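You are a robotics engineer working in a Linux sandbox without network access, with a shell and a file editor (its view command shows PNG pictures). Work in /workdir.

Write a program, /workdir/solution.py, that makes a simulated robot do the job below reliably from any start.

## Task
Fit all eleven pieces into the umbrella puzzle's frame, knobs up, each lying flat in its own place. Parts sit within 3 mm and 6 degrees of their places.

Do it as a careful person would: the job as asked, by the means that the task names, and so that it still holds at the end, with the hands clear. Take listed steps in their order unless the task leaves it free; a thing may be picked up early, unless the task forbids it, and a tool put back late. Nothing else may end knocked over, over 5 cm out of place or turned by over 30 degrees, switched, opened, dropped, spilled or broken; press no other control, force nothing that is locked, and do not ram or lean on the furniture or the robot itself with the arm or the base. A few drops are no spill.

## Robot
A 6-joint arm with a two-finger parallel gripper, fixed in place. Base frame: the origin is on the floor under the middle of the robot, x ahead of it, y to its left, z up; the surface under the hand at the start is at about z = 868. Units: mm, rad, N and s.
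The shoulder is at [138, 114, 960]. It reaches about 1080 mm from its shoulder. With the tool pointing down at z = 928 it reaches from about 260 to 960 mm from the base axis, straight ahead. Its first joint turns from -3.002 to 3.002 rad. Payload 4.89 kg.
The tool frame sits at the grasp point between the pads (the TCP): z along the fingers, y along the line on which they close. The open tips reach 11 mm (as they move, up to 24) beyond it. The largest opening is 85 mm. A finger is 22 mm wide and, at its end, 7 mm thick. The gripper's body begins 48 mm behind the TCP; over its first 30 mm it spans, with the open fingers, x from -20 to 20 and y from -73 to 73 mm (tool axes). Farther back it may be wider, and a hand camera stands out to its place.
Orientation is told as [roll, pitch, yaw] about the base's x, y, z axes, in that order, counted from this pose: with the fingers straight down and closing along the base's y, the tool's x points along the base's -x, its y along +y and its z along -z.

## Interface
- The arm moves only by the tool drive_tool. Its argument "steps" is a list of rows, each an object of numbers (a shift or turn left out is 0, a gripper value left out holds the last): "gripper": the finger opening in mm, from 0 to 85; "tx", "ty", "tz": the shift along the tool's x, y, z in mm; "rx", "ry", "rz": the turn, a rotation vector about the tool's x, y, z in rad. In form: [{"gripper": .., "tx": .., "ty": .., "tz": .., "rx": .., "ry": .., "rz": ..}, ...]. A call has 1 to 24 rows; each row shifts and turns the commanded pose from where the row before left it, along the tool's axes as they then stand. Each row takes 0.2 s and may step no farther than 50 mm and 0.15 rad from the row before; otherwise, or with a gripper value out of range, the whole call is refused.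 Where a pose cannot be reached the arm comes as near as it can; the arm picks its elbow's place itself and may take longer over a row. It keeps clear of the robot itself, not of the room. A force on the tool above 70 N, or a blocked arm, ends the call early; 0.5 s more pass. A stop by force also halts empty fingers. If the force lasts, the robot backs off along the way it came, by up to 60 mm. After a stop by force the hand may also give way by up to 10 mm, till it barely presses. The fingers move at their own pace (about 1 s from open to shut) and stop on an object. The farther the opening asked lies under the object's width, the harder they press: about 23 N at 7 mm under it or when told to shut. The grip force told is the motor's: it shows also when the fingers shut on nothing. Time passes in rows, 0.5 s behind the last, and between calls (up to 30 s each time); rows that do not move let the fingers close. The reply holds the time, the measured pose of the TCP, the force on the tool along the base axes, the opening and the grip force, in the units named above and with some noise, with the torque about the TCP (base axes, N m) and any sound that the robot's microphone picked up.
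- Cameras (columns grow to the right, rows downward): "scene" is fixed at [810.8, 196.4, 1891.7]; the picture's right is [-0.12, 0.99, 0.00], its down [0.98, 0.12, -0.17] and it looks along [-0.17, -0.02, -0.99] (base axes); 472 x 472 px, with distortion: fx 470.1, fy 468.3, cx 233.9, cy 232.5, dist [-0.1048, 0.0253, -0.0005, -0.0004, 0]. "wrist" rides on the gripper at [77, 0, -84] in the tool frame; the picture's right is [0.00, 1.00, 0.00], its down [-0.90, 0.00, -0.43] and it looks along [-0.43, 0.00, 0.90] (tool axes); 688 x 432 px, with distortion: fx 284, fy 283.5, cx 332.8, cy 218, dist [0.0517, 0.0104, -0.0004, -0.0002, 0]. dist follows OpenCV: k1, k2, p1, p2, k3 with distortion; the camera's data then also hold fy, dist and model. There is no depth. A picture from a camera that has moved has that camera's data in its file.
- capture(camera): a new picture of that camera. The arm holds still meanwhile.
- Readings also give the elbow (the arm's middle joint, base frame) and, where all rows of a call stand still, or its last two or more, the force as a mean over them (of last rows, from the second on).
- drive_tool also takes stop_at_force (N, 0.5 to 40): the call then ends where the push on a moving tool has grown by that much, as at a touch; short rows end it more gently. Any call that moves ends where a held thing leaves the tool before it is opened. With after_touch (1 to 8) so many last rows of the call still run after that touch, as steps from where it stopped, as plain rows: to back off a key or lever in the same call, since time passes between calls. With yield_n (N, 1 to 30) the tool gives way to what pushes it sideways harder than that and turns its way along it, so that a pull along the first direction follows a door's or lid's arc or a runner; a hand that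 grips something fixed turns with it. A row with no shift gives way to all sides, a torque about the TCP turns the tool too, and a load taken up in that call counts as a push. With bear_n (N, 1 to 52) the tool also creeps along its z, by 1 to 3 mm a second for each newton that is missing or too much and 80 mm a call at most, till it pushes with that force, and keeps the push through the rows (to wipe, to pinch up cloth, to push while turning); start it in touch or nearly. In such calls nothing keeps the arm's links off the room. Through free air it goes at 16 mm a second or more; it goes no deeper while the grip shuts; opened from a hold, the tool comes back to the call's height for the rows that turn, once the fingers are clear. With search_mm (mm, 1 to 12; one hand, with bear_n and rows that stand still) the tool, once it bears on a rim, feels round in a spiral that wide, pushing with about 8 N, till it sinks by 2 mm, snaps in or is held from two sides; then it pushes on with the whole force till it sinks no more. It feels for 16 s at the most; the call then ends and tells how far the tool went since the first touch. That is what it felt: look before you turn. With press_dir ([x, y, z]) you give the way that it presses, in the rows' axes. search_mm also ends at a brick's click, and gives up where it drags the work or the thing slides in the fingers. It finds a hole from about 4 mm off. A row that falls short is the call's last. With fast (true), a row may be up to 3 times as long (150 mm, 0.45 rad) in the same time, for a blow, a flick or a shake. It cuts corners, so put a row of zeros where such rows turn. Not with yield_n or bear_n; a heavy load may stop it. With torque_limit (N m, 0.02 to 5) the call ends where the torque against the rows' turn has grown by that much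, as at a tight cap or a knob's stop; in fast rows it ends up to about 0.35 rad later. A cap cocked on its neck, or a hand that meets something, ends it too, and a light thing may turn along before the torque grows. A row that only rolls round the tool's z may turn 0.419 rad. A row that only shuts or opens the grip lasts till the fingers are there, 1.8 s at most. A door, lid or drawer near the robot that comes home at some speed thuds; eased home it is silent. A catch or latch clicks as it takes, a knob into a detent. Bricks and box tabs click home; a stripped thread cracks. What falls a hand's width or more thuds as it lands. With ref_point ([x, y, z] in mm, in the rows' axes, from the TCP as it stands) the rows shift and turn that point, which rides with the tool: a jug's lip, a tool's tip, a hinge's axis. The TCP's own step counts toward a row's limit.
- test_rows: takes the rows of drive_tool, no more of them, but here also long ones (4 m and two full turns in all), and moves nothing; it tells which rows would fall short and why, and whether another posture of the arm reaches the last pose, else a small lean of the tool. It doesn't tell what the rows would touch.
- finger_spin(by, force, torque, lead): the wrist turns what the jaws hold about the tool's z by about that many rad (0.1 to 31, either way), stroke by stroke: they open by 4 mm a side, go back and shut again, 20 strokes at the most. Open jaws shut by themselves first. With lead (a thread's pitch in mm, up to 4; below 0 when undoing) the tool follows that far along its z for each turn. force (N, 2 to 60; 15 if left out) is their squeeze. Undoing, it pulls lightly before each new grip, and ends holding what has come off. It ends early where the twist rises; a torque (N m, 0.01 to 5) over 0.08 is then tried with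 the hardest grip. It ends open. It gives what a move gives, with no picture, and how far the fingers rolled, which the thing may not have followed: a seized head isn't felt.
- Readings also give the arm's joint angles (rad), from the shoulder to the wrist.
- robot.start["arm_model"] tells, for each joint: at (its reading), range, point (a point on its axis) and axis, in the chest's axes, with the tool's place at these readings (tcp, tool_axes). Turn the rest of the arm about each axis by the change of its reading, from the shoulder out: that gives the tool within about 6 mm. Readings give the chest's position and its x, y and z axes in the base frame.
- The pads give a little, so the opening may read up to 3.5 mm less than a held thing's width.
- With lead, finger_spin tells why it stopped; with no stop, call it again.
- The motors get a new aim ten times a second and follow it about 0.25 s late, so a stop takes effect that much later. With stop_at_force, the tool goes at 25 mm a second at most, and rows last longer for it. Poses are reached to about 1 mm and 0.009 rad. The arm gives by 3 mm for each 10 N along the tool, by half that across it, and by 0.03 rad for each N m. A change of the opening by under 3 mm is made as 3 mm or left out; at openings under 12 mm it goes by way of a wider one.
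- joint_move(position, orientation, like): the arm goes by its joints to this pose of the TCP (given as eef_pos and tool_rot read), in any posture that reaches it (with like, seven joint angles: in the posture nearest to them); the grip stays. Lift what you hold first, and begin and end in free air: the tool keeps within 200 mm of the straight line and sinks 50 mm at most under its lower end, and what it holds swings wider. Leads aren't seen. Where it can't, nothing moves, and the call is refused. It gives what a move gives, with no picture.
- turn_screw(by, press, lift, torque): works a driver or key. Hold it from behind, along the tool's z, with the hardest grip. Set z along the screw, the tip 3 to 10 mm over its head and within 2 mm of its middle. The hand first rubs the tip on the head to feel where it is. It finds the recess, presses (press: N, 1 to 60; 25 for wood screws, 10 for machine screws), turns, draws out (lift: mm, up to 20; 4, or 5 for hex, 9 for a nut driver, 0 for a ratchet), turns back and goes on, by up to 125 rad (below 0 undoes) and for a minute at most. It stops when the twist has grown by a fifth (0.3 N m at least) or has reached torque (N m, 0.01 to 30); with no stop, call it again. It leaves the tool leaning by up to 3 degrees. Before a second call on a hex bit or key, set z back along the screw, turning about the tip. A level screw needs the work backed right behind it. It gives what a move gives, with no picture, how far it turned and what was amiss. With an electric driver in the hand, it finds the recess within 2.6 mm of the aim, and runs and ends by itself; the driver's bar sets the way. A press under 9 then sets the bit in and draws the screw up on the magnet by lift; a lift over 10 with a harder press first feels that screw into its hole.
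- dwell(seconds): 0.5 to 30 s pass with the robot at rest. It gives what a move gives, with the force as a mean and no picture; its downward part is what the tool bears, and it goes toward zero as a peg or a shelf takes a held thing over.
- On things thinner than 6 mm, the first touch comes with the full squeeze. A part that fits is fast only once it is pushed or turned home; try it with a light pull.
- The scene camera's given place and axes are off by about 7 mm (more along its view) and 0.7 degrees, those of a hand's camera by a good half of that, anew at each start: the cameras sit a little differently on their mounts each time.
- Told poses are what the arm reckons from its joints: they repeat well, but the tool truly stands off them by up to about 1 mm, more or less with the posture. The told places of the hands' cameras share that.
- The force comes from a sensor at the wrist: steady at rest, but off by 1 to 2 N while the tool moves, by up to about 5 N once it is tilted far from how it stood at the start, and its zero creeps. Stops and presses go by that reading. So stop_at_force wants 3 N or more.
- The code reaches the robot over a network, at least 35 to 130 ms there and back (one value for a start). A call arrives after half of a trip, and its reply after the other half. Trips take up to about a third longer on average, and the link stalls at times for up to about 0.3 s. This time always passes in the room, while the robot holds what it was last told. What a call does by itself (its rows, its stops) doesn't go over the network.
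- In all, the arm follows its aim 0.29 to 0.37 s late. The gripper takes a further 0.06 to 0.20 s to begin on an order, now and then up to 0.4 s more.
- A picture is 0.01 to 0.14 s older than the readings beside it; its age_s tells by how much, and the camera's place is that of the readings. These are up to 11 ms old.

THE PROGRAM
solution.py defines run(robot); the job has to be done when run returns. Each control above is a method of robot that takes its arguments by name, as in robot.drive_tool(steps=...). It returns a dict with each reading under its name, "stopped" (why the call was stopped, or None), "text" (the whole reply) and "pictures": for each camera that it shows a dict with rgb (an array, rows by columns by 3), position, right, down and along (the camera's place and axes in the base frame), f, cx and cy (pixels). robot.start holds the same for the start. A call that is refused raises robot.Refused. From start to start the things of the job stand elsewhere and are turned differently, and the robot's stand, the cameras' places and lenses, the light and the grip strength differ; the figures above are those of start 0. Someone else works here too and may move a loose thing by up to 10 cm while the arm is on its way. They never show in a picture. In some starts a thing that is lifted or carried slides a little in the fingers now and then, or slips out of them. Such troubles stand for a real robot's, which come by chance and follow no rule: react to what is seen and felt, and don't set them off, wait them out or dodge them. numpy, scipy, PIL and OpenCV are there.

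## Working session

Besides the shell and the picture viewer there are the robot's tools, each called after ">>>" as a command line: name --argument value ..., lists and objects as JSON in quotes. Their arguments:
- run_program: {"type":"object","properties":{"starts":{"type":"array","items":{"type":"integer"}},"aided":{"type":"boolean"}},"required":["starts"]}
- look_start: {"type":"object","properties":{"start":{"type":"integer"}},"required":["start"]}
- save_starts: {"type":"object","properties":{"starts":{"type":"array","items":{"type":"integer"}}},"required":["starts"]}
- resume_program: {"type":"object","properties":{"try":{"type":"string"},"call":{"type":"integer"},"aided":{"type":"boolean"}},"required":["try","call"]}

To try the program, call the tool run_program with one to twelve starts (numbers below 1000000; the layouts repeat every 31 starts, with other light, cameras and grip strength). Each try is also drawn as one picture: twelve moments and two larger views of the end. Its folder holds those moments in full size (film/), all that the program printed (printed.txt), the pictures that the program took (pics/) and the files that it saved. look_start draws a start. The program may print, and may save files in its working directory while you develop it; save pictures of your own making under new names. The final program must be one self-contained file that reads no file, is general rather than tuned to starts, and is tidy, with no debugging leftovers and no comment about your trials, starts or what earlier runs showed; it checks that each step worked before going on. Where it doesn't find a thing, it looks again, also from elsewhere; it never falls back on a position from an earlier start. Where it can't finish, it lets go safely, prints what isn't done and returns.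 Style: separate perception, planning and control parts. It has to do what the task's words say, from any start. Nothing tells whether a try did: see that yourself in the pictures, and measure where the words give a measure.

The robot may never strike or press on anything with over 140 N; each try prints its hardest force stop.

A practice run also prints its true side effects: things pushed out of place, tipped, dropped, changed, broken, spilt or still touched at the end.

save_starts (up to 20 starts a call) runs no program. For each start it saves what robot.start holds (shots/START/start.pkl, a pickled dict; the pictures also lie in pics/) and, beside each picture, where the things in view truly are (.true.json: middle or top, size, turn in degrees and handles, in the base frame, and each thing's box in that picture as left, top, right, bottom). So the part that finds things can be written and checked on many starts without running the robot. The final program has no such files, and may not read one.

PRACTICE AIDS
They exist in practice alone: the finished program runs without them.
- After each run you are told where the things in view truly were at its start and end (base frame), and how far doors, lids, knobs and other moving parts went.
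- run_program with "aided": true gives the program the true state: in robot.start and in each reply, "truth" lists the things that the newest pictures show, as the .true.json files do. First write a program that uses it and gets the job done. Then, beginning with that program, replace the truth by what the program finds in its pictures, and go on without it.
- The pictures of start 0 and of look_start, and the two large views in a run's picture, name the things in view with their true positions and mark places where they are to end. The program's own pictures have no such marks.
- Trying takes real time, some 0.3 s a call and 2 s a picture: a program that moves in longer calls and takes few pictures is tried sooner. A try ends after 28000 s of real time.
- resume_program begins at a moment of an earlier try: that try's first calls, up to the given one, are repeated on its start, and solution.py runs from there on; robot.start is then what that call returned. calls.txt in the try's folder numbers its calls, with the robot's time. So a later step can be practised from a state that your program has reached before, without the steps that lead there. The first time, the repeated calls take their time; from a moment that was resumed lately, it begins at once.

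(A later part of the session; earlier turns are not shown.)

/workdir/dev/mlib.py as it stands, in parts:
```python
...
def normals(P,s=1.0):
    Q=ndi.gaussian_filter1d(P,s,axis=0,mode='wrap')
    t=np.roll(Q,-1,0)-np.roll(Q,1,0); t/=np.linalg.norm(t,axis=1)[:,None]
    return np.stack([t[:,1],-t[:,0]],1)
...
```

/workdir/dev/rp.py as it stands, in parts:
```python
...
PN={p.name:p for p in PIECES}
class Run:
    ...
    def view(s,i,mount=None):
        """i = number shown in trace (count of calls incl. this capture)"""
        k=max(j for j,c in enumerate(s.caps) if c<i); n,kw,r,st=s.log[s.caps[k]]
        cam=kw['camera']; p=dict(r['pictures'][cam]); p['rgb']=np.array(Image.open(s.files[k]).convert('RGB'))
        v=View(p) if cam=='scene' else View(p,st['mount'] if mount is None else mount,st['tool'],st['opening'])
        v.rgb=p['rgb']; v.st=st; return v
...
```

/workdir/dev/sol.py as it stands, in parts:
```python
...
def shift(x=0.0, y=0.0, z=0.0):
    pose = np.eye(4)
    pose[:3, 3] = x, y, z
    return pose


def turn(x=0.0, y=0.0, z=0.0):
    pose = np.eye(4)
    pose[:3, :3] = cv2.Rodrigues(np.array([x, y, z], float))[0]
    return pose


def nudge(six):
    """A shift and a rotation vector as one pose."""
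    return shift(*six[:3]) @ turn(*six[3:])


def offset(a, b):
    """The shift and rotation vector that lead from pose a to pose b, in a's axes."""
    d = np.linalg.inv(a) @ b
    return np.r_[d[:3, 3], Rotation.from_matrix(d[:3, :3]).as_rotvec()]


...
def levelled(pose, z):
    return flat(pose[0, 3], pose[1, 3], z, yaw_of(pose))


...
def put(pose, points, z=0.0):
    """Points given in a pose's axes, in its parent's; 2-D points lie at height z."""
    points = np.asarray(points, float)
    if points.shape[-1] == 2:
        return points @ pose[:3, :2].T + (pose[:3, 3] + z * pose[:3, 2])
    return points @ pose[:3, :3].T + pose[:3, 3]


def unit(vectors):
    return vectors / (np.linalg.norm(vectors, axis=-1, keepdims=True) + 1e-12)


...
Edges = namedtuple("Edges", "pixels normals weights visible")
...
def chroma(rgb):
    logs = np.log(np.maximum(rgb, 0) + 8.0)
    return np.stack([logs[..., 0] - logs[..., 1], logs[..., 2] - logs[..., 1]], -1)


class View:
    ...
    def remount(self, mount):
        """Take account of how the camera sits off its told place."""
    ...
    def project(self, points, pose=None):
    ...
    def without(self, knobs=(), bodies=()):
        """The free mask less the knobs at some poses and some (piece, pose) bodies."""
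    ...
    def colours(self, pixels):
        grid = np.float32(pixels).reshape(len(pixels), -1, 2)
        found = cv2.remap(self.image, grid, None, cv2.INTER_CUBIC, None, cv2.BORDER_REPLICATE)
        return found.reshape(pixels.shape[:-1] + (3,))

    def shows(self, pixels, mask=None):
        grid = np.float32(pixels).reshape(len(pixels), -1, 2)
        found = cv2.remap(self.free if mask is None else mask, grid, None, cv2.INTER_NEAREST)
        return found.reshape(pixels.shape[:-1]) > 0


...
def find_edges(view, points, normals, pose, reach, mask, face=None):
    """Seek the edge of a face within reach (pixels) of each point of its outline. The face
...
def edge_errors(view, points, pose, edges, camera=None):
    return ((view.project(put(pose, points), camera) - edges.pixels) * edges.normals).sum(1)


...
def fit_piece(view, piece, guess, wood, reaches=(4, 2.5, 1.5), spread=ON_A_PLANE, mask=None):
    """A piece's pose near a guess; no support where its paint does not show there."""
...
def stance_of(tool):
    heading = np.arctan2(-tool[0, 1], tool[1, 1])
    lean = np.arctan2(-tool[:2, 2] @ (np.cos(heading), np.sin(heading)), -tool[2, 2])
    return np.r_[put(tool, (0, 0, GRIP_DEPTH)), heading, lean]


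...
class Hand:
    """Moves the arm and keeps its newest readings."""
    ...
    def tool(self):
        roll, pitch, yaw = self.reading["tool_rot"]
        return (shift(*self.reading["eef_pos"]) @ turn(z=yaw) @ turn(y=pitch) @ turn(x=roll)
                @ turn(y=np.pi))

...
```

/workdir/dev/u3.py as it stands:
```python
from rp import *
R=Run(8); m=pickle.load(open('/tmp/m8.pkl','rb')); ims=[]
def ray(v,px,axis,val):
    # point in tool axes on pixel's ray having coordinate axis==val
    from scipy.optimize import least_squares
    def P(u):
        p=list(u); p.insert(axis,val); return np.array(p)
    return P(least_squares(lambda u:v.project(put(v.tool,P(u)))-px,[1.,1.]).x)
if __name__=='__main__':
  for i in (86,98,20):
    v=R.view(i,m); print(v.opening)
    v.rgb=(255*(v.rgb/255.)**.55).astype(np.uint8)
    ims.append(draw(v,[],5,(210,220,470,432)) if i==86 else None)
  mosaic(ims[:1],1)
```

```bash
cd /workdir/dev && cat > u10.py <<'EOF'
from rp import *
import sys
R=Run(int(sys.argv[1])); dt,dr=int(sys.argv[2]),int(sys.argv[3])
class RR: start=R.start
h=Hand(RR); cmd=h.tool
for i,(n,k,r,st) in enumerate(R.log):
    if n=='capture': continue
    h.reading=r
    if n=='drive_tool':
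        for row in k['steps']:
            v=np.array([row.get(a,0) for a in ('tx','ty','tz','rx','ry','rz')]); cmd=cmd@nudge(np.r_[v[:3].round(dt),v[3:].round(dr)])
    H=turn(z=stance_of(h.tool)[3])[:3,:3]; e=offset(h.tool,cmd); Q=H.T@h.tool[:3,:3]
    print(i+1,Q@e[:3],Q@e[3:]*57.3,len(k.get('steps',[])),r['stopped'])
    if r['stopped'] or n!='drive_tool': cmd=h.tool
EOF
python3 u10.py 8 1 3 | head -75; python3 u10.py 9 1 3 | tail -12;  python3 u10.py 9 3 5 | tail -4; python3 u10.py 9 1 5 | tail -4;  python3 u10.py 9 1 4 | tail -4; head -5 ../runs/009*/calls.txt | cut -c1-600
```

```text
1 [ 0.14 -0.46  0.1 ] [-0. -0. -0.] 8 None
2 [ 0.14 -0.46  0.1 ] [-0. -0. -0.] 2 None
3 [-0.08  0.49  0.55] [-0.43  0.2  -0.14] 22 None
5 [ 0.23 -0.32 -1.1 ] [ 0.37 -0.24  0.33] 24 None
6 [-0.61 -1.47 -1.7 ] [ 0.08 -0.43  0.68] 14 None
8 [ 1.27  0.11 -0.71] [-0.03 -0.72  0.52] 11 None
10 [-3.16  1.29 -1.48] [0.63 0.42 0.66] 24 None
11 [-1.59 -3.32 -2.29] [-0.42  0.14  0.73] 15 None
13 [-4.65 -0.16 -2.29] [-0.02  0.29  0.69] 12 None
15 [-0.73  4.06 -2.07] [ 0.25 -0.11  0.76] 14 None
17 [ 4.11  2.36 -2.05] [-0.24 -0.25  0.33] 14 None
19 [ 2.68 -2.06 -2.4 ] [-0.54 -0.2   0.63] 12 None
21 [-4.7   2.48 -0.02] [ 0.58 -0.14  0.81] 22 None
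23 [-1.34  2.65 -2.17] [ 0.6  -0.14  0.86] 11 None
25 [ 3.01  2.78 -5.39] [ 0.71 -0.14  0.83] 11 None
27 [ 2.76  4.66 -4.35] [ 0.44 -0.26  0.81] 7 None
29 [ 1.88  5.88 -3.53] [ 0.66 -0.43  0.78] 6 None
31 [-1.23  6.22 -0.95] [ 0.5  -0.25  0.81] 10 None
33 [ 0.39  4.48 -3.63] [ 0.58 -0.07  0.88] 13 None
35 [ 0.85  5.26 -3.2 ] [ 0.86 -0.07  1.05] 12 None
36 [ 0.85  5.26 -3.4 ] [ 0.86 -0.07  1.05] 2 None
38 [ 0.72  4.56 -2.86] [ 0.86 -0.07  1.05] 5 None
39 [-6.36  1.68  0.16] [0.25 0.43 1.29] 12 None
41 [-6.81  1.83  0.43] [0.3  0.55 1.62] 11 None
43 [-6.75  1.69  0.15] [0.34 0.43 1.45] 3 None
44 [-6.48  1.77 -0.02] [0.34 0.43 1.45] 3 None
45 [-7.25  1.8  -0.23] [0.34 0.43 1.45] 3 None
46 [-7.2   2.08  0.16] [0.34 0.43 1.45] 3 None
47 [-7.04  2.01  0.41] [0.34 0.43 1.45] 3 None
48 [-8.07  1.86 -5.79] [0.34 0.43 1.45] 21 stopped in row 13: the force on the tool changed by as much as was asked; the commanded pose now lies on the row's line, as far along as the tool got
49 [ 0.79 -0.05 -1.02] [ 0. -0. -0.] 3 None
51 [ 0.15 -0.07 -7.63] [ 0.05 -0.11 -0.02] 24 stopped in row 15: the force on the tool changed by as much as was asked; the commanded pose now lies on the row's line, as far along as the tool got
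52 [ 0. -0. -0.] [ 0.    0.11 -0.  ] 2 None
53 [0.26 0.32 0.44] [ 0.    0.11 -0.  ] 4 None
54 [0.18 0.25 0.44] [ 0.    0.11 -0.  ] 2 None
55 [-0.21 -0.04  0.03] [-0.21 -0.02  0.09] 24 None
56 [-0.57 -0.28 -0.35] [0.21 0.03 0.2 ] 4 None
58 [-0.89  0.14  0.38] [-0.36  0.15  0.23] 12 None
59 [-0.89  0.14  0.38] [-0.36  0.15  0.23] 2 None
61 [-0.19  0.18  0.42] [-0.36  0.15  0.23] 5 None
62 [-0.2  -0.88 -0.35] [ 0.06 -0.22  0.52] 14 None
64 [-0.15 -0.59 -0.59] [ 0.4  -0.23  0.26] 11 None
66 [-0.54 -1.07 -0.13] [ 0.31 -0.34  0.43] 3 None
67 [-0.05 -0.62 -0.76] [ 0.31 -0.34  0.43] 3 None
68 [-0.22 -1.02 -0.35] [ 0.31 -0.34  0.43] 3 None
69 [-0.32 -0.29 -0.62] [ 0.31 -0.34  0.43] 3 None
70 [-0.35 -0.93 -0.38] [ 0.31 -0.34  0.43] 3 None
71 [-0.15 -0.22 -0.37] [ 0.31 -0.34  0.43] 3 None
72 [-0.11 -0.69 -0.45] [ 0.31 -0.34  0.43] 3 None
73 [-0.22 -0.71  0.02] [ 0.31 -0.34  0.43] 3 None
74 [-1.21 -0.58 -2.85] [ 0.31 -0.34  0.43] 20 stopped in row 18: the force on the tool changed by as much as was asked; the commanded pose now lies on the row's line, as far along as the tool got
75 [ 0.05 -0.09  0.  ] [0. 0. 0.] 2 None
76 [0.87 0.03 0.24] [-0.    0.11  0.  ] 5 None
78 [0.87 0.03 0.34] [0. 0. 0.] 2 None
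79 [0.79 0.96 1.63] [-0.41  0.46 -0.4 ] 11 None
81 [-0.06  0.33  1.65] [-0.07  0.17 -0.51] 12 None
82 [-0.06  0.33  1.35] [-0.07  0.17 -0.51] 2 None
84 [0.04 0.31 1.73] [-0.07  0.17 -0.51] 5 None
85 [-1.34  0.81  0.73] [ 0.16 -0.46 -0.15] 22 None
87 [-1.26  0.66  1.39] [-0.02  0.06  0.11] 11 None
89 [-1.11  1.    0.89] [-0.04  0.06  0.18] 3 None
90 [-1.09  0.54  0.5 ] [-0.04  0.06  0.18] 3 None
91 [-1.08  0.96  0.94] [-0.04  0.06  0.18] 3 None
92 [-1.22  0.39  0.99] [-0.04  0.06  0.18] 3 None
93 [-1.04  0.7   0.83] [-0.04  0.06  0.18] 3 None
94 [-0.92  0.68  0.66] [-0.04  0.06  0.18] 3 None
95 [-1.2   0.87 -1.84] [-0.04  0.06  0.18] 21 stopped in row 18: the force on the tool changed by as much as was asked; the commanded pose now lies on the row's line, as far along as the tool got
96 [0.1  0.03 0.1 ] [ 0. -0.  0.] 2 None
97 [ 0.32 -0.12 -0.12] [ 0. -0.  0.] 5 None
99 [ 0.32 -0.12 -0.02] [ 0. -0.  0.] 2 None
100 [-0.4  -0.27  0.4 ] [-0.13 -0.12  0.2 ] 16 None
102 [-0.02 -0.33  0.36] [-0.13 -0.12 -0.2 ] 12 None
103 [-0.11 -0.34  0.16] [-0.24 -0.12 -0.16] 2 None
105 [ 0.27 -0.38  0.5 ] [-0.13 -0.12 -0.2 ] 5 None
106 [-1.07  0.29 -0.53] [ 0.05  0.16 -0.18] 17 None
248 [ 1.65  4.03 -1.82] [1.24 0.34 0.61] 1 None
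250 [ 1.42  3.93 -1.93] [1.24 0.34 0.61] 1 None
252 [ 1.2   3.83 -1.93] [1.24 0.34 0.61] 1 None
254 [ 2.15  3.75 -1.93] [1.24 0.34 0.61] 1 None
256 [ 2.04  4.01 -1.78] [1.24 0.34 0.61] 4 None
258 [ 2.1   3.79 -1.48] [1.24 0.34 0.61] 1 None
260 [ 2.13  4.02 -1.63] [1.24 0.34 0.61] 4 None
262 [ 1.96  3.77 -1.92] [1.24 0.34 0.61] 1 None
264 [ 2.16  3.74 -1.57] [1.24 0.34 0.61] 4 None
266 [ 2.16  3.6  -1.67] [1.24 0.34 0.61] 1 None
268 [ 2.13  4.5  -1.91] [1.24 0.34 0.61] 4 None
270 [ 2.1   4.21 -1.81] [1.24 0.34 0.61] 1 None
264 [-0.96  0.19  0.2 ] [ 0.08  0.04 -0.19] 4 None
266 [-0.96  0.18  0.1 ] [ 0.08  0.04 -0.19] 1 None
268 [-1.08  0.94 -0.09] [ 0.08  0.04 -0.19] 4 None
270 [-1.11  0.79  0.01] [ 0.08  0.04 -0.19] 1 None
264 [ 0.3  -0.65  0.22] [ 0.08  0.04 -0.19] 4 None
266 [ 0.26 -0.63  0.12] [ 0.08  0.04 -0.19] 1 None
268 [ 0.26  0.1  -0.13] [ 0.08  0.04 -0.19] 4 None
270 [ 0.2  -0.02 -0.02] [ 0.08  0.04 -0.19] 1 None
264 [ 0.46 -0.95  0.57] [ 0.01  0.06 -0.17] 4 None
266 [ 0.43 -0.92  0.48] [ 0.01  0.06 -0.17] 1 None
268 [ 0.43 -0.2   0.23] [ 0.01  0.06 -0.17] 4 None
270 [ 0.36 -0.31  0.33] [ 0.01  0.06 -0.17] 1 None
1 2.3 s drive_tool
2 4.3 s drive_tool
3 13.4 s drive_tool
4 13.5 s capture
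5 19.2 s drive_tool
```

```bash
cd /workdir/dev && cat > u10.py <<'EOF'
from rp import *
import sys
from scipy.optimize import least_squares
R=Run(int(sys.argv[1]))
class RR: start=R.start
def sim(x,dr,pr=False):
  h=Hand(RR); cmd=h.tool@nudge(x[:6]*[1,1,1,1e-3,1e-3,1e-3]); E=[]
  for i,(n,k,r,st) in enumerate(R.log):
    if n=='capture': continue
    if n!='drive_tool': break
    h.reading=r; c0=cmd
    for row in k['steps']:
        v=np.array([row.get(a,0) for a in ('tx','ty','tz','rx','ry','rz')]); cmd=cmd@nudge(np.r_[v[:3].round(1),v[3:].round(dr)])
    if r['stopped']:
        d=unit((cmd-c0)[:3,3]); cmd=shift(*(d*(d@(h.tool-c0)[:3,3])))@c0
    H=turn(z=stance_of(h.tool)[3])[:3,:3]; e=offset(shift(*x[6:])@h.tool,cmd); Q=H.T@h.tool[:3,:3]
    E.append(np.r_[Q@e[:3],Q@e[3:]*57.3*2])
    if pr: print(i+1,E[-1],len(k.get('steps',[])),bool(r['stopped']))
  return np.array(E)
for dr in (4,5,9):
    x=least_squares(lambda x:np.r_[sim(x,dr).ravel(),x[:3]*3],np.zeros(9)).x
    E=sim(x,dr); print(dr,x,E.std(0),np.abs(E).max(0),sim(0*x,dr).std(0))
if len(sys.argv)>2: sim(x,9,True)
EOF
python3 u10.py 9; python3 u10.py 10; python3 u10.py 8 1 | head -70
```

```text
4 [ 0.    0.    0.   -0.06  0.12 -2.26  0.6   0.32  0.23] [0.3  0.31 0.25 0.09 0.06 0.12] [1.08 0.86 0.88 0.72 0.4  0.54] [0.3  0.33 0.25 0.09 0.06 0.12]
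5 [-0.    0.   -0.    0.73 -0.81 -2.61  0.44  0.27  0.1 ] [0.3  0.3  0.25 0.08 0.07 0.12] [0.92 0.79 0.88 0.6  0.48 0.55] [0.28 0.29 0.26 0.09 0.06 0.12]
9 [-0.   -0.    0.    0.73 -0.78 -2.58  0.44  0.28  0.1 ] [0.3  0.3  0.25 0.08 0.07 0.12] [0.93 0.79 0.88 0.61 0.48 0.55] [0.29 0.29 0.26 0.09 0.06 0.12]
4 [ 0.   -0.    0.   -0.47  0.33  2.85  0.07  0.08  0.2 ] [0.24 0.3  0.23 0.26 0.22 0.22] [0.52 0.65 0.74 0.74 0.58 0.6 ] [0.34 0.3  0.24 0.27 0.22 0.22]
5 [-0.    0.   -0.   -0.3   0.5   1.07  0.03  0.14  0.11] [0.25 0.3  0.23 0.26 0.22 0.22] [0.52 0.66 0.74 0.74 0.59 0.56] [0.28 0.29 0.24 0.26 0.22 0.22]
9 [ 0.    0.    0.   -0.27  0.48  1.13  0.03  0.14  0.11] [0.25 0.3  0.23 0.26 0.22 0.22] [0.52 0.66 0.74 0.74 0.59 0.56] [0.28 0.29 0.24 0.26 0.22 0.22]
4 [ 0.01 -0.   -0.43 -1.82  4.56 -0.79 -1.09  0.04  0.  ] [0.41 0.31 0.35 0.41 0.39 0.34] [1.59 1.7  1.4  0.82 0.94 0.9 ] [0.54 0.42 0.53 0.74 0.52 0.34]
5 [ 0.01  0.   -0.35 -0.9   2.57 -0.95 -1.18  0.07 -0.  ] [0.41 0.32 0.34 0.39 0.33 0.34] [1.52 1.52 1.06 0.86 0.83 0.84] [0.61 0.66 0.4  0.55 0.38 0.34]
9 [ 0.01  0.   -0.37 -0.85  2.74 -0.81 -1.19  0.04 -0.  ] [0.41 0.31 0.34 0.4  0.33 0.34] [1.54 1.53 1.11 0.87 0.86 0.83] [0.6  0.64 0.4  0.57 0.38 0.34]
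1 [ 1.54 -0.56  0.47  0.1   0.31  0.09] 8 False
2 [ 1.54 -0.56  0.47  0.1   0.31  0.09] 2 False
3 [-1.07  1.53  0.62 -0.48 -0.04 -0.29] 22 False
5 [ 0.53 -0.77  0.37  0.28 -0.18 -0.23] 24 False
6 [-0.41 -0.61  0.44  0.43 -0.36  0.01] 14 False
8 [-1.36 -0.34  0.17  0.21 -0.59 -0.25] 11 False
10 [ 0.11  0.27  0.1   0.24  0.   -0.03] 24 False
11 [-0.29 -0.01 -0.4  -0.4  -0.21  0.16] 15 False
13 [-0.37  0.31 -0.58 -0.14 -0.08  0.1 ] 12 False
15 [ 0.43 -0.07 -0.48  0.25  0.37  0.24] 14 False
17 [ 0.23 -0.56 -0.91  0.42  0.31 -0.58] 14 False
19 [-0.69  0.   -0.23  0.45 -0.73 -0.04] 12 False
21 [ 1.08 -0.18  0.27  0.23  0.17 -0.02] 22 False
23 [ 0.38 -0.05  0.47  0.23  0.51  0.07] 11 False
25 [ 0.78  0.06 -0.39  0.45  0.86  0.09] 11 False
27 [ 0.58 -0.03 -0.66 -0.12  0.4   0.03] 7 False
29 [ 0.27 -0.39 -1.11  0.34  0.05 -0.05] 6 False
31 [ 0.52 -0.01 -0.62 -0.    0.05 -0.02] 10 False
33 [ 0.03  0.22 -0.73  0.19 -0.06  0.19] 13 False
35 [ 0.45  0.51 -0.29  0.4  -0.18  0.05] 12 False
36 [ 0.45  0.51 -0.49  0.4  -0.18  0.05] 2 False
38 [ 0.3   0.36  0.05  0.4  -0.18  0.05] 5 False
39 [ 0.42  0.06 -0.06 -0.5   0.23  0.01] 12 False
41 [ 0.08 -0.01  0.22 -0.37  0.71  0.58] 11 False
43 [ 0.12 -0.18 -0.06 -0.26  0.48  0.23] 3 False
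44 [ 0.38 -0.11 -0.23 -0.26  0.48  0.23] 3 False
45 [-0.38 -0.08 -0.44 -0.26  0.48  0.23] 3 False
46 [-0.33  0.22 -0.05 -0.26  0.48  0.23] 3 False
47 [-0.17  0.15  0.2  -0.26  0.48  0.23] 3 False
48 [-0.9  -0.05  0.08 -0.26  0.48  0.23] 21 True
49 [-0.09 -0.09 -0.94 -0.26  0.48  0.23] 3 False
51 [-0.45 -0.1   0.07 -0.15  0.25  0.19] 24 True
52 [-0.45 -0.1   0.07 -0.15  0.48  0.18] 2 False
53 [-0.12  0.26  0.51 -0.15  0.48  0.18] 4 False
54 [-0.19  0.2   0.51 -0.15  0.48  0.18] 2 False
55 [ 0.23  0.03 -0.13 -0.31  0.22  0.07] 24 False
56 [-0.14 -0.31 -0.5   0.51  0.3   0.26] 4 False
58 [-0.45  0.22  0.22 -0.22 -0.04  0.23] 12 False
59 [-0.45  0.22  0.22 -0.22 -0.04  0.23] 2 False
61 [ 0.12  0.05  0.26 -0.22 -0.04  0.23] 5 False
62 [ 0.36 -0.2   0.16  0.34 -0.04  0.26] 14 False
64 [ 0.32  0.07 -0.1   0.43 -0.12 -0.21] 11 False
66 [-0.09 -0.41  0.36  0.22 -0.35  0.14] 3 False
67 [ 0.41  0.04 -0.26  0.22 -0.35  0.14] 3 False
68 [ 0.23 -0.36  0.15  0.22 -0.35  0.14] 3 False
69 [ 0.13  0.37 -0.12  0.22 -0.35  0.14] 3 False
70 [ 0.1  -0.27  0.11  0.22 -0.35  0.14] 3 False
71 [ 0.31  0.44  0.13  0.22 -0.35  0.14] 3 False
72 [ 0.35 -0.03  0.05  0.22 -0.35  0.14] 3 False
73 [ 0.23 -0.05  0.51  0.22 -0.35  0.14] 3 False
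74 [-0.69  0.02  0.06  0.22 -0.35  0.14] 20 True
75 [-0.64 -0.06  0.06  0.22 -0.35  0.14] 2 False
76 [ 0.07 -0.02  0.3   0.22 -0.12  0.14] 5 False
78 [ 0.07 -0.02  0.4   0.22 -0.35  0.14] 2 False
79 [ 0.4   0.38  0.42 -0.4   0.33 -0.53] 11 False
81 [-0.3  -0.12  0.43  0.12  0.32 -0.16] 12 False
82 [-0.3  -0.12  0.13  0.12  0.32 -0.16] 2 False
84 [-0.21 -0.23  0.52  0.12  0.32 -0.16] 5 False
85 [-0.41  0.06 -0.    0.03 -0.77 -0.22] 22 False
87 [-0.33 -0.13  0.66 -0.05 -0.11 -0.22] 11 False
89 [-0.18  0.22  0.15 -0.05 -0.12 -0.12] 3 False
90 [-0.16 -0.24 -0.24 -0.05 -0.12 -0.12] 3 False
91 [-0.15  0.18  0.21 -0.05 -0.12 -0.12] 3 False
92 [-0.28 -0.39  0.26 -0.05 -0.12 -0.12] 3 False
93 [-0.11 -0.08  0.1  -0.05 -0.12 -0.12] 3 False
94 [ 0.02 -0.1  -0.08 -0.05 -0.12 -0.12] 3 False
95 [-0.16  0.11  0.   -0.05 -0.12 -0.12] 21 TrueException ignored on flushing sys.stdout:
BrokenPipeError: [Errno 32] Broken pipe
```

```bash
cd /workdir/dev && cat > u10.py <<'EOF'
from rp import *
import sys
R=Run(int(sys.argv[1]))
class RR: start=R.start
def sim(mode,pr=False):
  h=Hand(RR); cmd=h.tool; E=[]
  for i,(n,k,r,st) in enumerate(R.log):
    if n=='capture': continue
    if n!='drive_tool': break
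    h.reading=r; c0=cmd; m0=h.tool
    for row in k['steps']:
        v=np.array([row.get(a,0) for a in ('tx','ty','tz','rx','ry','rz')]); cmd=cmd@nudge(np.r_[v[:3].round(1),v[3:]])
    if r['stopped']:
        d=unit((cmd-c0)[:3,3]); cmd=shift(*(d*(d@(h.tool-c0)[:3,3])))@c0
        if mode&1: cmd[:3,:3]=h.tool[:3,:3]
        if mode&2: cmd[:3,3]=h.tool[:3,3]
    H=turn(z=stance_of(h.tool)[3])[:3,:3]; e=offset(h.tool,cmd); Q=H.T@h.tool[:3,:3]
    E.append(np.r_[Q@e[:3],Q@e[3:]*57.3*2])
    if pr: print(i+1,E[-1],len(k.get('steps',[])),bool(r['stopped']))
  return np.array(E)
for mode in range(4):
    E=sim(mode); print(mode,np.sqrt((E**2).mean(0)),np.abs(E).max(0))
if len(sys.argv)>2: sim(int(sys.argv[2]),True)
EOF
python3 u10.py 8; python3 u10.py 8 0 | awk 'NR>4 && (NR<40 || /True/)'
```

```text
0 [0.64 0.65 0.4  0.57 0.38 0.35] [1.81 1.35 1.64 1.17 1.07 0.93]
1 [0.67 0.61 0.43 0.25 0.38 0.31] [1.78 1.39 1.73 0.73 1.17 0.92]
2 [0.44 0.39 0.4  0.57 0.38 0.35] [1.22 1.12 1.67 1.17 1.07 0.93]
3 [0.46 0.41 0.44 0.25 0.38 0.31] [1.2  1.28 1.79 0.73 1.17 0.92]
1 [ 0.14 -0.46  0.1  -0.   -0.   -0.  ] 8 False
2 [ 0.14 -0.46  0.1  -0.   -0.   -0.  ] 2 False
3 [-0.21  0.45  0.06 -0.19  0.11 -0.38] 22 False
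5 [-0.61  0.35  0.1   0.01 -0.36 -0.33] 24 False
6 [ 0.7   0.69  0.34  0.24 -0.09 -0.08] 14 False
8 [-0.53  0.79  0.18  0.02 -0.32 -0.35] 11 False
10 [-0.52 -0.61  0.11  0.41 -0.28 -0.12] 24 False
11 [ 0.52 -0.43 -0.44 -0.14 -0.02  0.07] 15 False
13 [-0.35 -0.67 -0.42  0.15 -0.23  0.01] 12 False
15 [-0.53 -0.15 -0.38  0.12  0.06  0.15] 14 False
17 [-0.11  0.19 -0.82  0.09  0.36 -0.68] 14 False
19 [-0.01  0.6  -0.26  0.37 -0.41 -0.13] 12 False
21 [ 0.28 -0.26 -0.08  0.13 -0.14 -0.11] 22 False
23 [-0.65 -0.13  0.37  0.13  0.2  -0.02] 11 False
25 [-0.49 -0.02 -0.24  0.35  0.54 -0.  ] 11 False
27 [-0.7  -0.21 -0.12 -0.22  0.09 -0.07] 7 False
29 [-0.97 -0.67 -0.29  0.23 -0.26 -0.14] 6 False
31 [-0.53 -0.3  -0.01 -0.11 -0.26 -0.11] 10 False
33 [-0.8  -0.19 -0.57  0.17 -0.39  0.09] 13 False
35 [-0.25  0.1  -0.14  0.37 -0.51 -0.04] 12 False
36 [-0.25  0.1  -0.34  0.37 -0.51 -0.04] 2 False
38 [-0.53 -0.04  0.21  0.37 -0.51 -0.04] 5 False
39 [ 0.09 -0.6   0.11 -0.37 -0.07 -0.08] 12 False
41 [-0.17 -0.63  0.39 -0.23  0.41  0.49] 11 False
43 [-0.14 -0.8   0.1  -0.13  0.18  0.14] 3 False
44 [ 0.13 -0.73 -0.06 -0.13  0.18  0.14] 3 False
45 [-0.64 -0.7  -0.28 -0.13  0.18  0.14] 3 False
46 [-0.59 -0.41  0.11 -0.13  0.18  0.14] 3 False
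47 [-0.42 -0.47  0.36 -0.13  0.18  0.14] 3 False
48 [-1.15 -0.67  0.05 -0.13  0.18  0.14] 21 True
49 [-0.35 -0.71 -0.97 -0.13  0.18  0.14] 3 False
51 [-0.7  -0.72  0.03 -0.02 -0.05  0.09] 24 True
52 [-0.7  -0.72  0.03 -0.02  0.18  0.09] 2 False
53 [-0.46 -0.39  0.47 -0.02  0.18  0.09] 4 False
54 [-0.53 -0.46  0.47 -0.02  0.18  0.09] 2 False
74 [-1.25  0.37  0.05 -0.1  -0.43  0.05] 20 True
95 [ 0.3  -0.41 -0.01  0.28 -0.12 -0.22] 21 True
122 [-0.21  0.06 -0.01 -0.36  0.35 -0.81] 21 True
144 [-0.13 -0.97  0.    0.31 -0.37 -0.52] 20 True
162 [ 0.09 -0.75 -0.01  0.59  0.37 -0.08] 20 True
191 [-0.55  0.42  0.02 -1.06  0.14  0.06] 21 True
206 [-1.18  0.38  0.05 -1.06  0.37  0.18] 21 True
226 [-0.24 -1.11 -0.01  0.59 -0.36 -0.21] 21 True
245 [-0.79 -0.41  0.03  0.42 -0.43 -0.09] 20 True
261 [-0.48  0.56  0.01 -0.62 -0.71  0.24] 24 True
286 [-1.32 -0.38  0.05  0.29 -1.07  0.49] 20 True
```

```bash
cd /workdir/dev && cat > u11.py <<'EOF'
from u3 import *
import sol
C=np.array([[0,-.9027,-.4303,77],[1,0,0,0],[0,-.4303,.9027,-84],[0,0,0,1.]])
def edges2(view,points,normals,pose,reach,mask,face,gamma,wallmode,metric):
    pixels = view.project(put(pose, points))
    along = unit(view.project(put(pose, points + normals[:, ::-1] * (-0.1, 0.1))) - pixels)
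    across = along[:, ::-1] * (-1, 1)
    wall=np.maximum(((view.project(put(pose,points,-6))-pixels)*across).sum(1),0)
    step, margin = 0.5, 4
    ticks = np.arange(-reach - margin * step, reach + (margin + 0.5) * step, step)
    base=pixels+(wallmode[0]*wall)[:,None]*across
    profile = np.maximum(view.colours(base[:, None] + ticks[:, None] * across[:, None]),0)
    mean=profile.mean((1,2),keepdims=True)+1
    pr=mean*(profile/mean)**gamma/gamma
    if metric:
        # remove brightness along the face colour
        c=unit(np.exp(np.array([face[0],0,face[1]]))); pr=pr-metric*(pr@c)[...,None]*c; pr=pr*(1+1.5*metric)
    slope = ndimage.gaussian_filter1d(pr, 0.9, axis=1, order=1, mode="nearest") / step
    inside = profile[:, :-2 * margin]
    strength = np.sqrt((slope ** 2).mean(2))
    spread = 0.1 + 0.2 * np.linalg.norm(face)
    likeness = np.exp(-((chroma(inside) - face) ** 2).sum(2) / (2 * spread ** 2))
    before, here, after = (strength[:, margin + d:len(ticks) - margin + d] for d in (-1, 0, 1))
    contrast = here / (inside.mean(2) + 25)
    merit = (here > before) * (here >= after) * likeness * contrast ** 2 / (contrast ** 2 + 0.002)
    ticks = ticks[margin:-margin]
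    best = np.arange(len(points)), np.argmax(merit * np.exp(-0.25 * (ticks / reach) ** 2), 1)
    bend = np.minimum(before[best] - 2 * here[best] + after[best], -1e-6)
    found = ticks[best[1]] + step * np.clip((before[best] - after[best]) / (2 * bend), -1, 1)
    visible = view.shows(pixels + 1.5 * across, mask) & view.shows(pixels - 1.5 * across, mask)
    weights = np.where(visible & (merit[best] > 0.12), merit[best], 0)/(1+(wall*wallmode[1])**2)
    return Edges(pixels + found[:, None] * across, across, weights, visible)
G={}
for c in R.caps:
    v=R.view(c+1,m)
    if not v.st['held'] or c+1==50: continue
    T=v.told@np.linalg.inv(C); v.g=v.tool@v.st['hold']; v.tool=T; v.remount(m)
    G.setdefault(v.st['held'],[]).append(v)
def ev(gamma,wm,metric,pr=False):
    sol.find_edges=lambda *a:edges2(*a,gamma,wm,metric)
    D=[];S=[];Y=[];Q=[]
    for n,vs in G.items():
        p=PN[n]; hold=np.linalg.inv(vs[0].tool)@levelled(vs[0].g,873.5); d=[]
        for v in vs:
            f=fit_piece(v,p,v.tool@hold,v.st['wood'],(4,2.5,1.5),(3,3,.05,.001,.001,.1))
            e=offset(v.tool@hold,f.pose); d.append([e[0],e[1],e[5]*p.radius]); S.append(f.support); Y.append((np.linalg.inv(v.tool)@f.pose)[1,3])
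            mask=v.without([f.pose]); px=v.project(put(f.pose,p.face)); face=np.median(chroma(v.colours(px))[v.shows(px,mask)],0)
            e=sol.find_edges(v,p.points,p.normals,f.pose,2,mask,face); r=-edge_errors(v,p.points,f.pose,e); Q.append((np.average(r,weights=e.weights),np.average(abs(r),weights=e.weights)))
        d=np.array(d); D+=list((d-d.mean(0))*np.sqrt(len(d)/(len(d)-1)))
        if pr: print(n,(d-d[0])[1:].ravel(),np.array(S[-len(d):]),np.array(Y[-len(d):]))
    print(gamma,wm,metric,'rms',np.sqrt((np.array(D)**2).mean(0)).round(3)*10,'support %.2f min %.2f'%(np.mean(S),min(S)),'y %.2f %.2f'%(np.mean(Y),np.std(Y)),'dil/abs',np.mean(Q,0),np.std(Q,0))
if __name__=='__main__':
  for g in (1,2.2,.5):
    for wm,metric in (((0,0),0),((0,1),0),((.3,.7),0),((.5,.5),0),((1,0),1),((1,.5),1),((1,0),.8),((.7,.5),.8)): ev(g,wm,metric)
  ev(1,(0,0),0,True)
EOF
python3 -W ignore u11.py
```

```text
1 (0, 0) 0 rms [1.13 1.   1.23] support 0.91 min 0.67 y 0.05 0.14 dil/abs [-0.06  0.27] [0.08 0.11]
1 (0, 1) 0 rms [1.1  0.99 1.28] support 0.91 min 0.52 y 0.07 0.16 dil/abs [-0.12  0.27] [0.12 0.1 ]
1 (0.3, 0.7) 0 rms [1.05 1.12 1.37] support 0.89 min 0.65 y 0.05 0.17 dil/abs [-0.17  0.32] [0.11 0.11]
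1 (0.5, 0.5) 0 rms [1.12 1.09 1.35] support 0.86 min 0.65 y 0.04 0.21 dil/abs [-0.18  0.34] [0.11 0.11]
1 (1, 0) 1 rms [2.18 2.1  2.25] support 0.82 min 0.41 y 0.02 0.25 dil/abs [-0.1   0.39] [0.21 0.15]
1 (1, 0.5) 1 rms [2.43 2.1  2.58] support 0.80 min 0.38 y 0.14 0.52 dil/abs [-0.1   0.39] [0.19 0.12]
1 (1, 0) 0.8 rms [2.07 1.74 2.34] support 0.81 min 0.55 y 0.05 0.22 dil/abs [-0.17  0.4 ] [0.2  0.15]
1 (0.7, 0.5) 0.8 rms [1.67 1.7  2.08] support 0.85 min 0.66 y 0.08 0.17 dil/abs [-0.14  0.34] [0.15 0.12]
2.2 (0, 0) 0 rms [0.73 0.86 0.96] support 0.90 min 0.65 y 0.07 0.13 dil/abs [-0.09  0.26] [0.09 0.09]
2.2 (0, 1) 0 rms [0.75 0.88 1.03] support 0.91 min 0.65 y 0.08 0.12 dil/abs [-0.11  0.26] [0.09 0.08]
2.2 (0.3, 0.7) 0 rms [0.85 0.96 1.06] support 0.88 min 0.63 y 0.07 0.15 dil/abs [-0.17  0.32] [0.11 0.1 ]
2.2 (0.5, 0.5) 0 rms [0.98 0.98 1.12] support 0.82 min 0.58 y 0.06 0.18 dil/abs [-0.21  0.36] [0.13 0.12]
2.2 (1, 0) 1 rms [2.94 1.65 2.18] support 0.70 min 0.44 y 0.09 0.22 dil/abs [-0.23  0.5 ] [0.27 0.16]
2.2 (1, 0.5) 1 rms [2.58 1.52 2.16] support 0.72 min 0.47 y 0.12 0.18 dil/abs [-0.23  0.47] [0.25 0.15]
2.2 (1, 0) 0.8 rms [2.46 0.91 1.51] support 0.77 min 0.50 y 0.09 0.23 dil/abs [-0.21  0.45] [0.24 0.16]
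2.2 (0.7, 0.5) 0.8 rms [1.75 0.66 1.21] support 0.80 min 0.57 y 0.10 0.16 dil/abs [-0.18  0.4 ] [0.2  0.13]
0.5 (0, 0) 0 rms [1.42 1.74 1.93] support 0.89 min 0.68 y 0.05 0.18 dil/abs [-0.07  0.31] [0.13 0.11]
0.5 (0, 1) 0 rms [2.21 1.69 2.56] support 0.87 min 0.46 y 0.09 0.27 dil/abs [-0.11  0.32] [0.16 0.12]
0.5 (0.3, 0.7) 0 rms [1.48 1.87 2.19] support 0.88 min 0.61 y 0.04 0.21 dil/abs [-0.15  0.33] [0.14 0.12]
0.5 (0.5, 0.5) 0 rms [1.52 1.78 2.04] support 0.86 min 0.62 y 0.03 0.24 dil/abs [-0.17  0.35] [0.14 0.11]
0.5 (1, 0) 1 rms [5.01 3.6  5.9 ] support 0.78 min 0.32 y 0.11 0.63 dil/abs [-0.13  0.45] [0.22 0.14]
0.5 (1, 0.5) 1 rms [2.67 3.11 3.18] support 0.76 min 0.26 y 0.08 0.51 dil/abs [-0.13  0.42] [0.22 0.1 ]
0.5 (1, 0) 0.8 rms [4.93 3.62 6.04] support 0.78 min 0.32 y 0.12 0.62 dil/abs [-0.16  0.47] [0.19 0.15]
0.5 (0.7, 0.5) 0.8 rms [1.94 2.59 3.18] support 0.82 min 0.61 y 0.03 0.26 dil/abs [-0.11  0.39] [0.18 0.15]
red panel [ 0.    0.16 -0.05  0.19  0.38 -0.23] [0.87 0.71 0.81] [-0.    0.1   0.09]
orange panel [ 0.26  0.18 -0.22 -0.04  0.06  0.09] [1.   0.86 0.87] [ 0.01 -0.28 -0.03]
yellow panel [ 0.04 -0.02 -0.01 -0.    0.02  0.04] [1.   0.85 0.98] [ 0.01 -0.01  0.02]
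green panel [-0.15  0.18  0.09 -0.05  0.13  0.07] [0.98 0.81 0.94] [ 0.04 -0.17 -0.09]
purple panel [-0.09  0.03  0.13 -0.16  0.04  0.15] [0.91 0.9  0.91] [0.11 0.17 0.2 ]
handle [-0.    0.12  0.22 -0.02  0.16  0.26] [0.97 0.9  0.96] [-0.14 -0.02  0.01]
white cloud [-0.1   0.04  0.1  -0.05  0.08 -0.   -0.06  0.08 -0.16] [1.   0.98 1.   0.99] [0.13 0.13 0.08 0.08]
grey cloud [-0.06 -0.17 -0.31 -0.26  0.14  0.19] [0.99 0.95 0.88] [0.18 0.01 0.34]
large raindrop [ 0.1  -0.05  0.16  0.04  0.16  0.15] [1.   0.9  0.78] [0.23 0.12 0.23]
medium raindrop [0.4  0.06 0.17] [0.98 0.84] [-0.02 -0.25]
small raindrop [-0.2   0.2   0.04 -0.06  0.12 -0.02] [0.92 0.67 0.79] [0.06 0.32 0.16]
1 (0, 0) 0 rms [1.13 1.   1.23] support 0.91 min 0.67 y 0.05 0.14 dil/abs [-0.06  0.27] [0.08 0.11]
```

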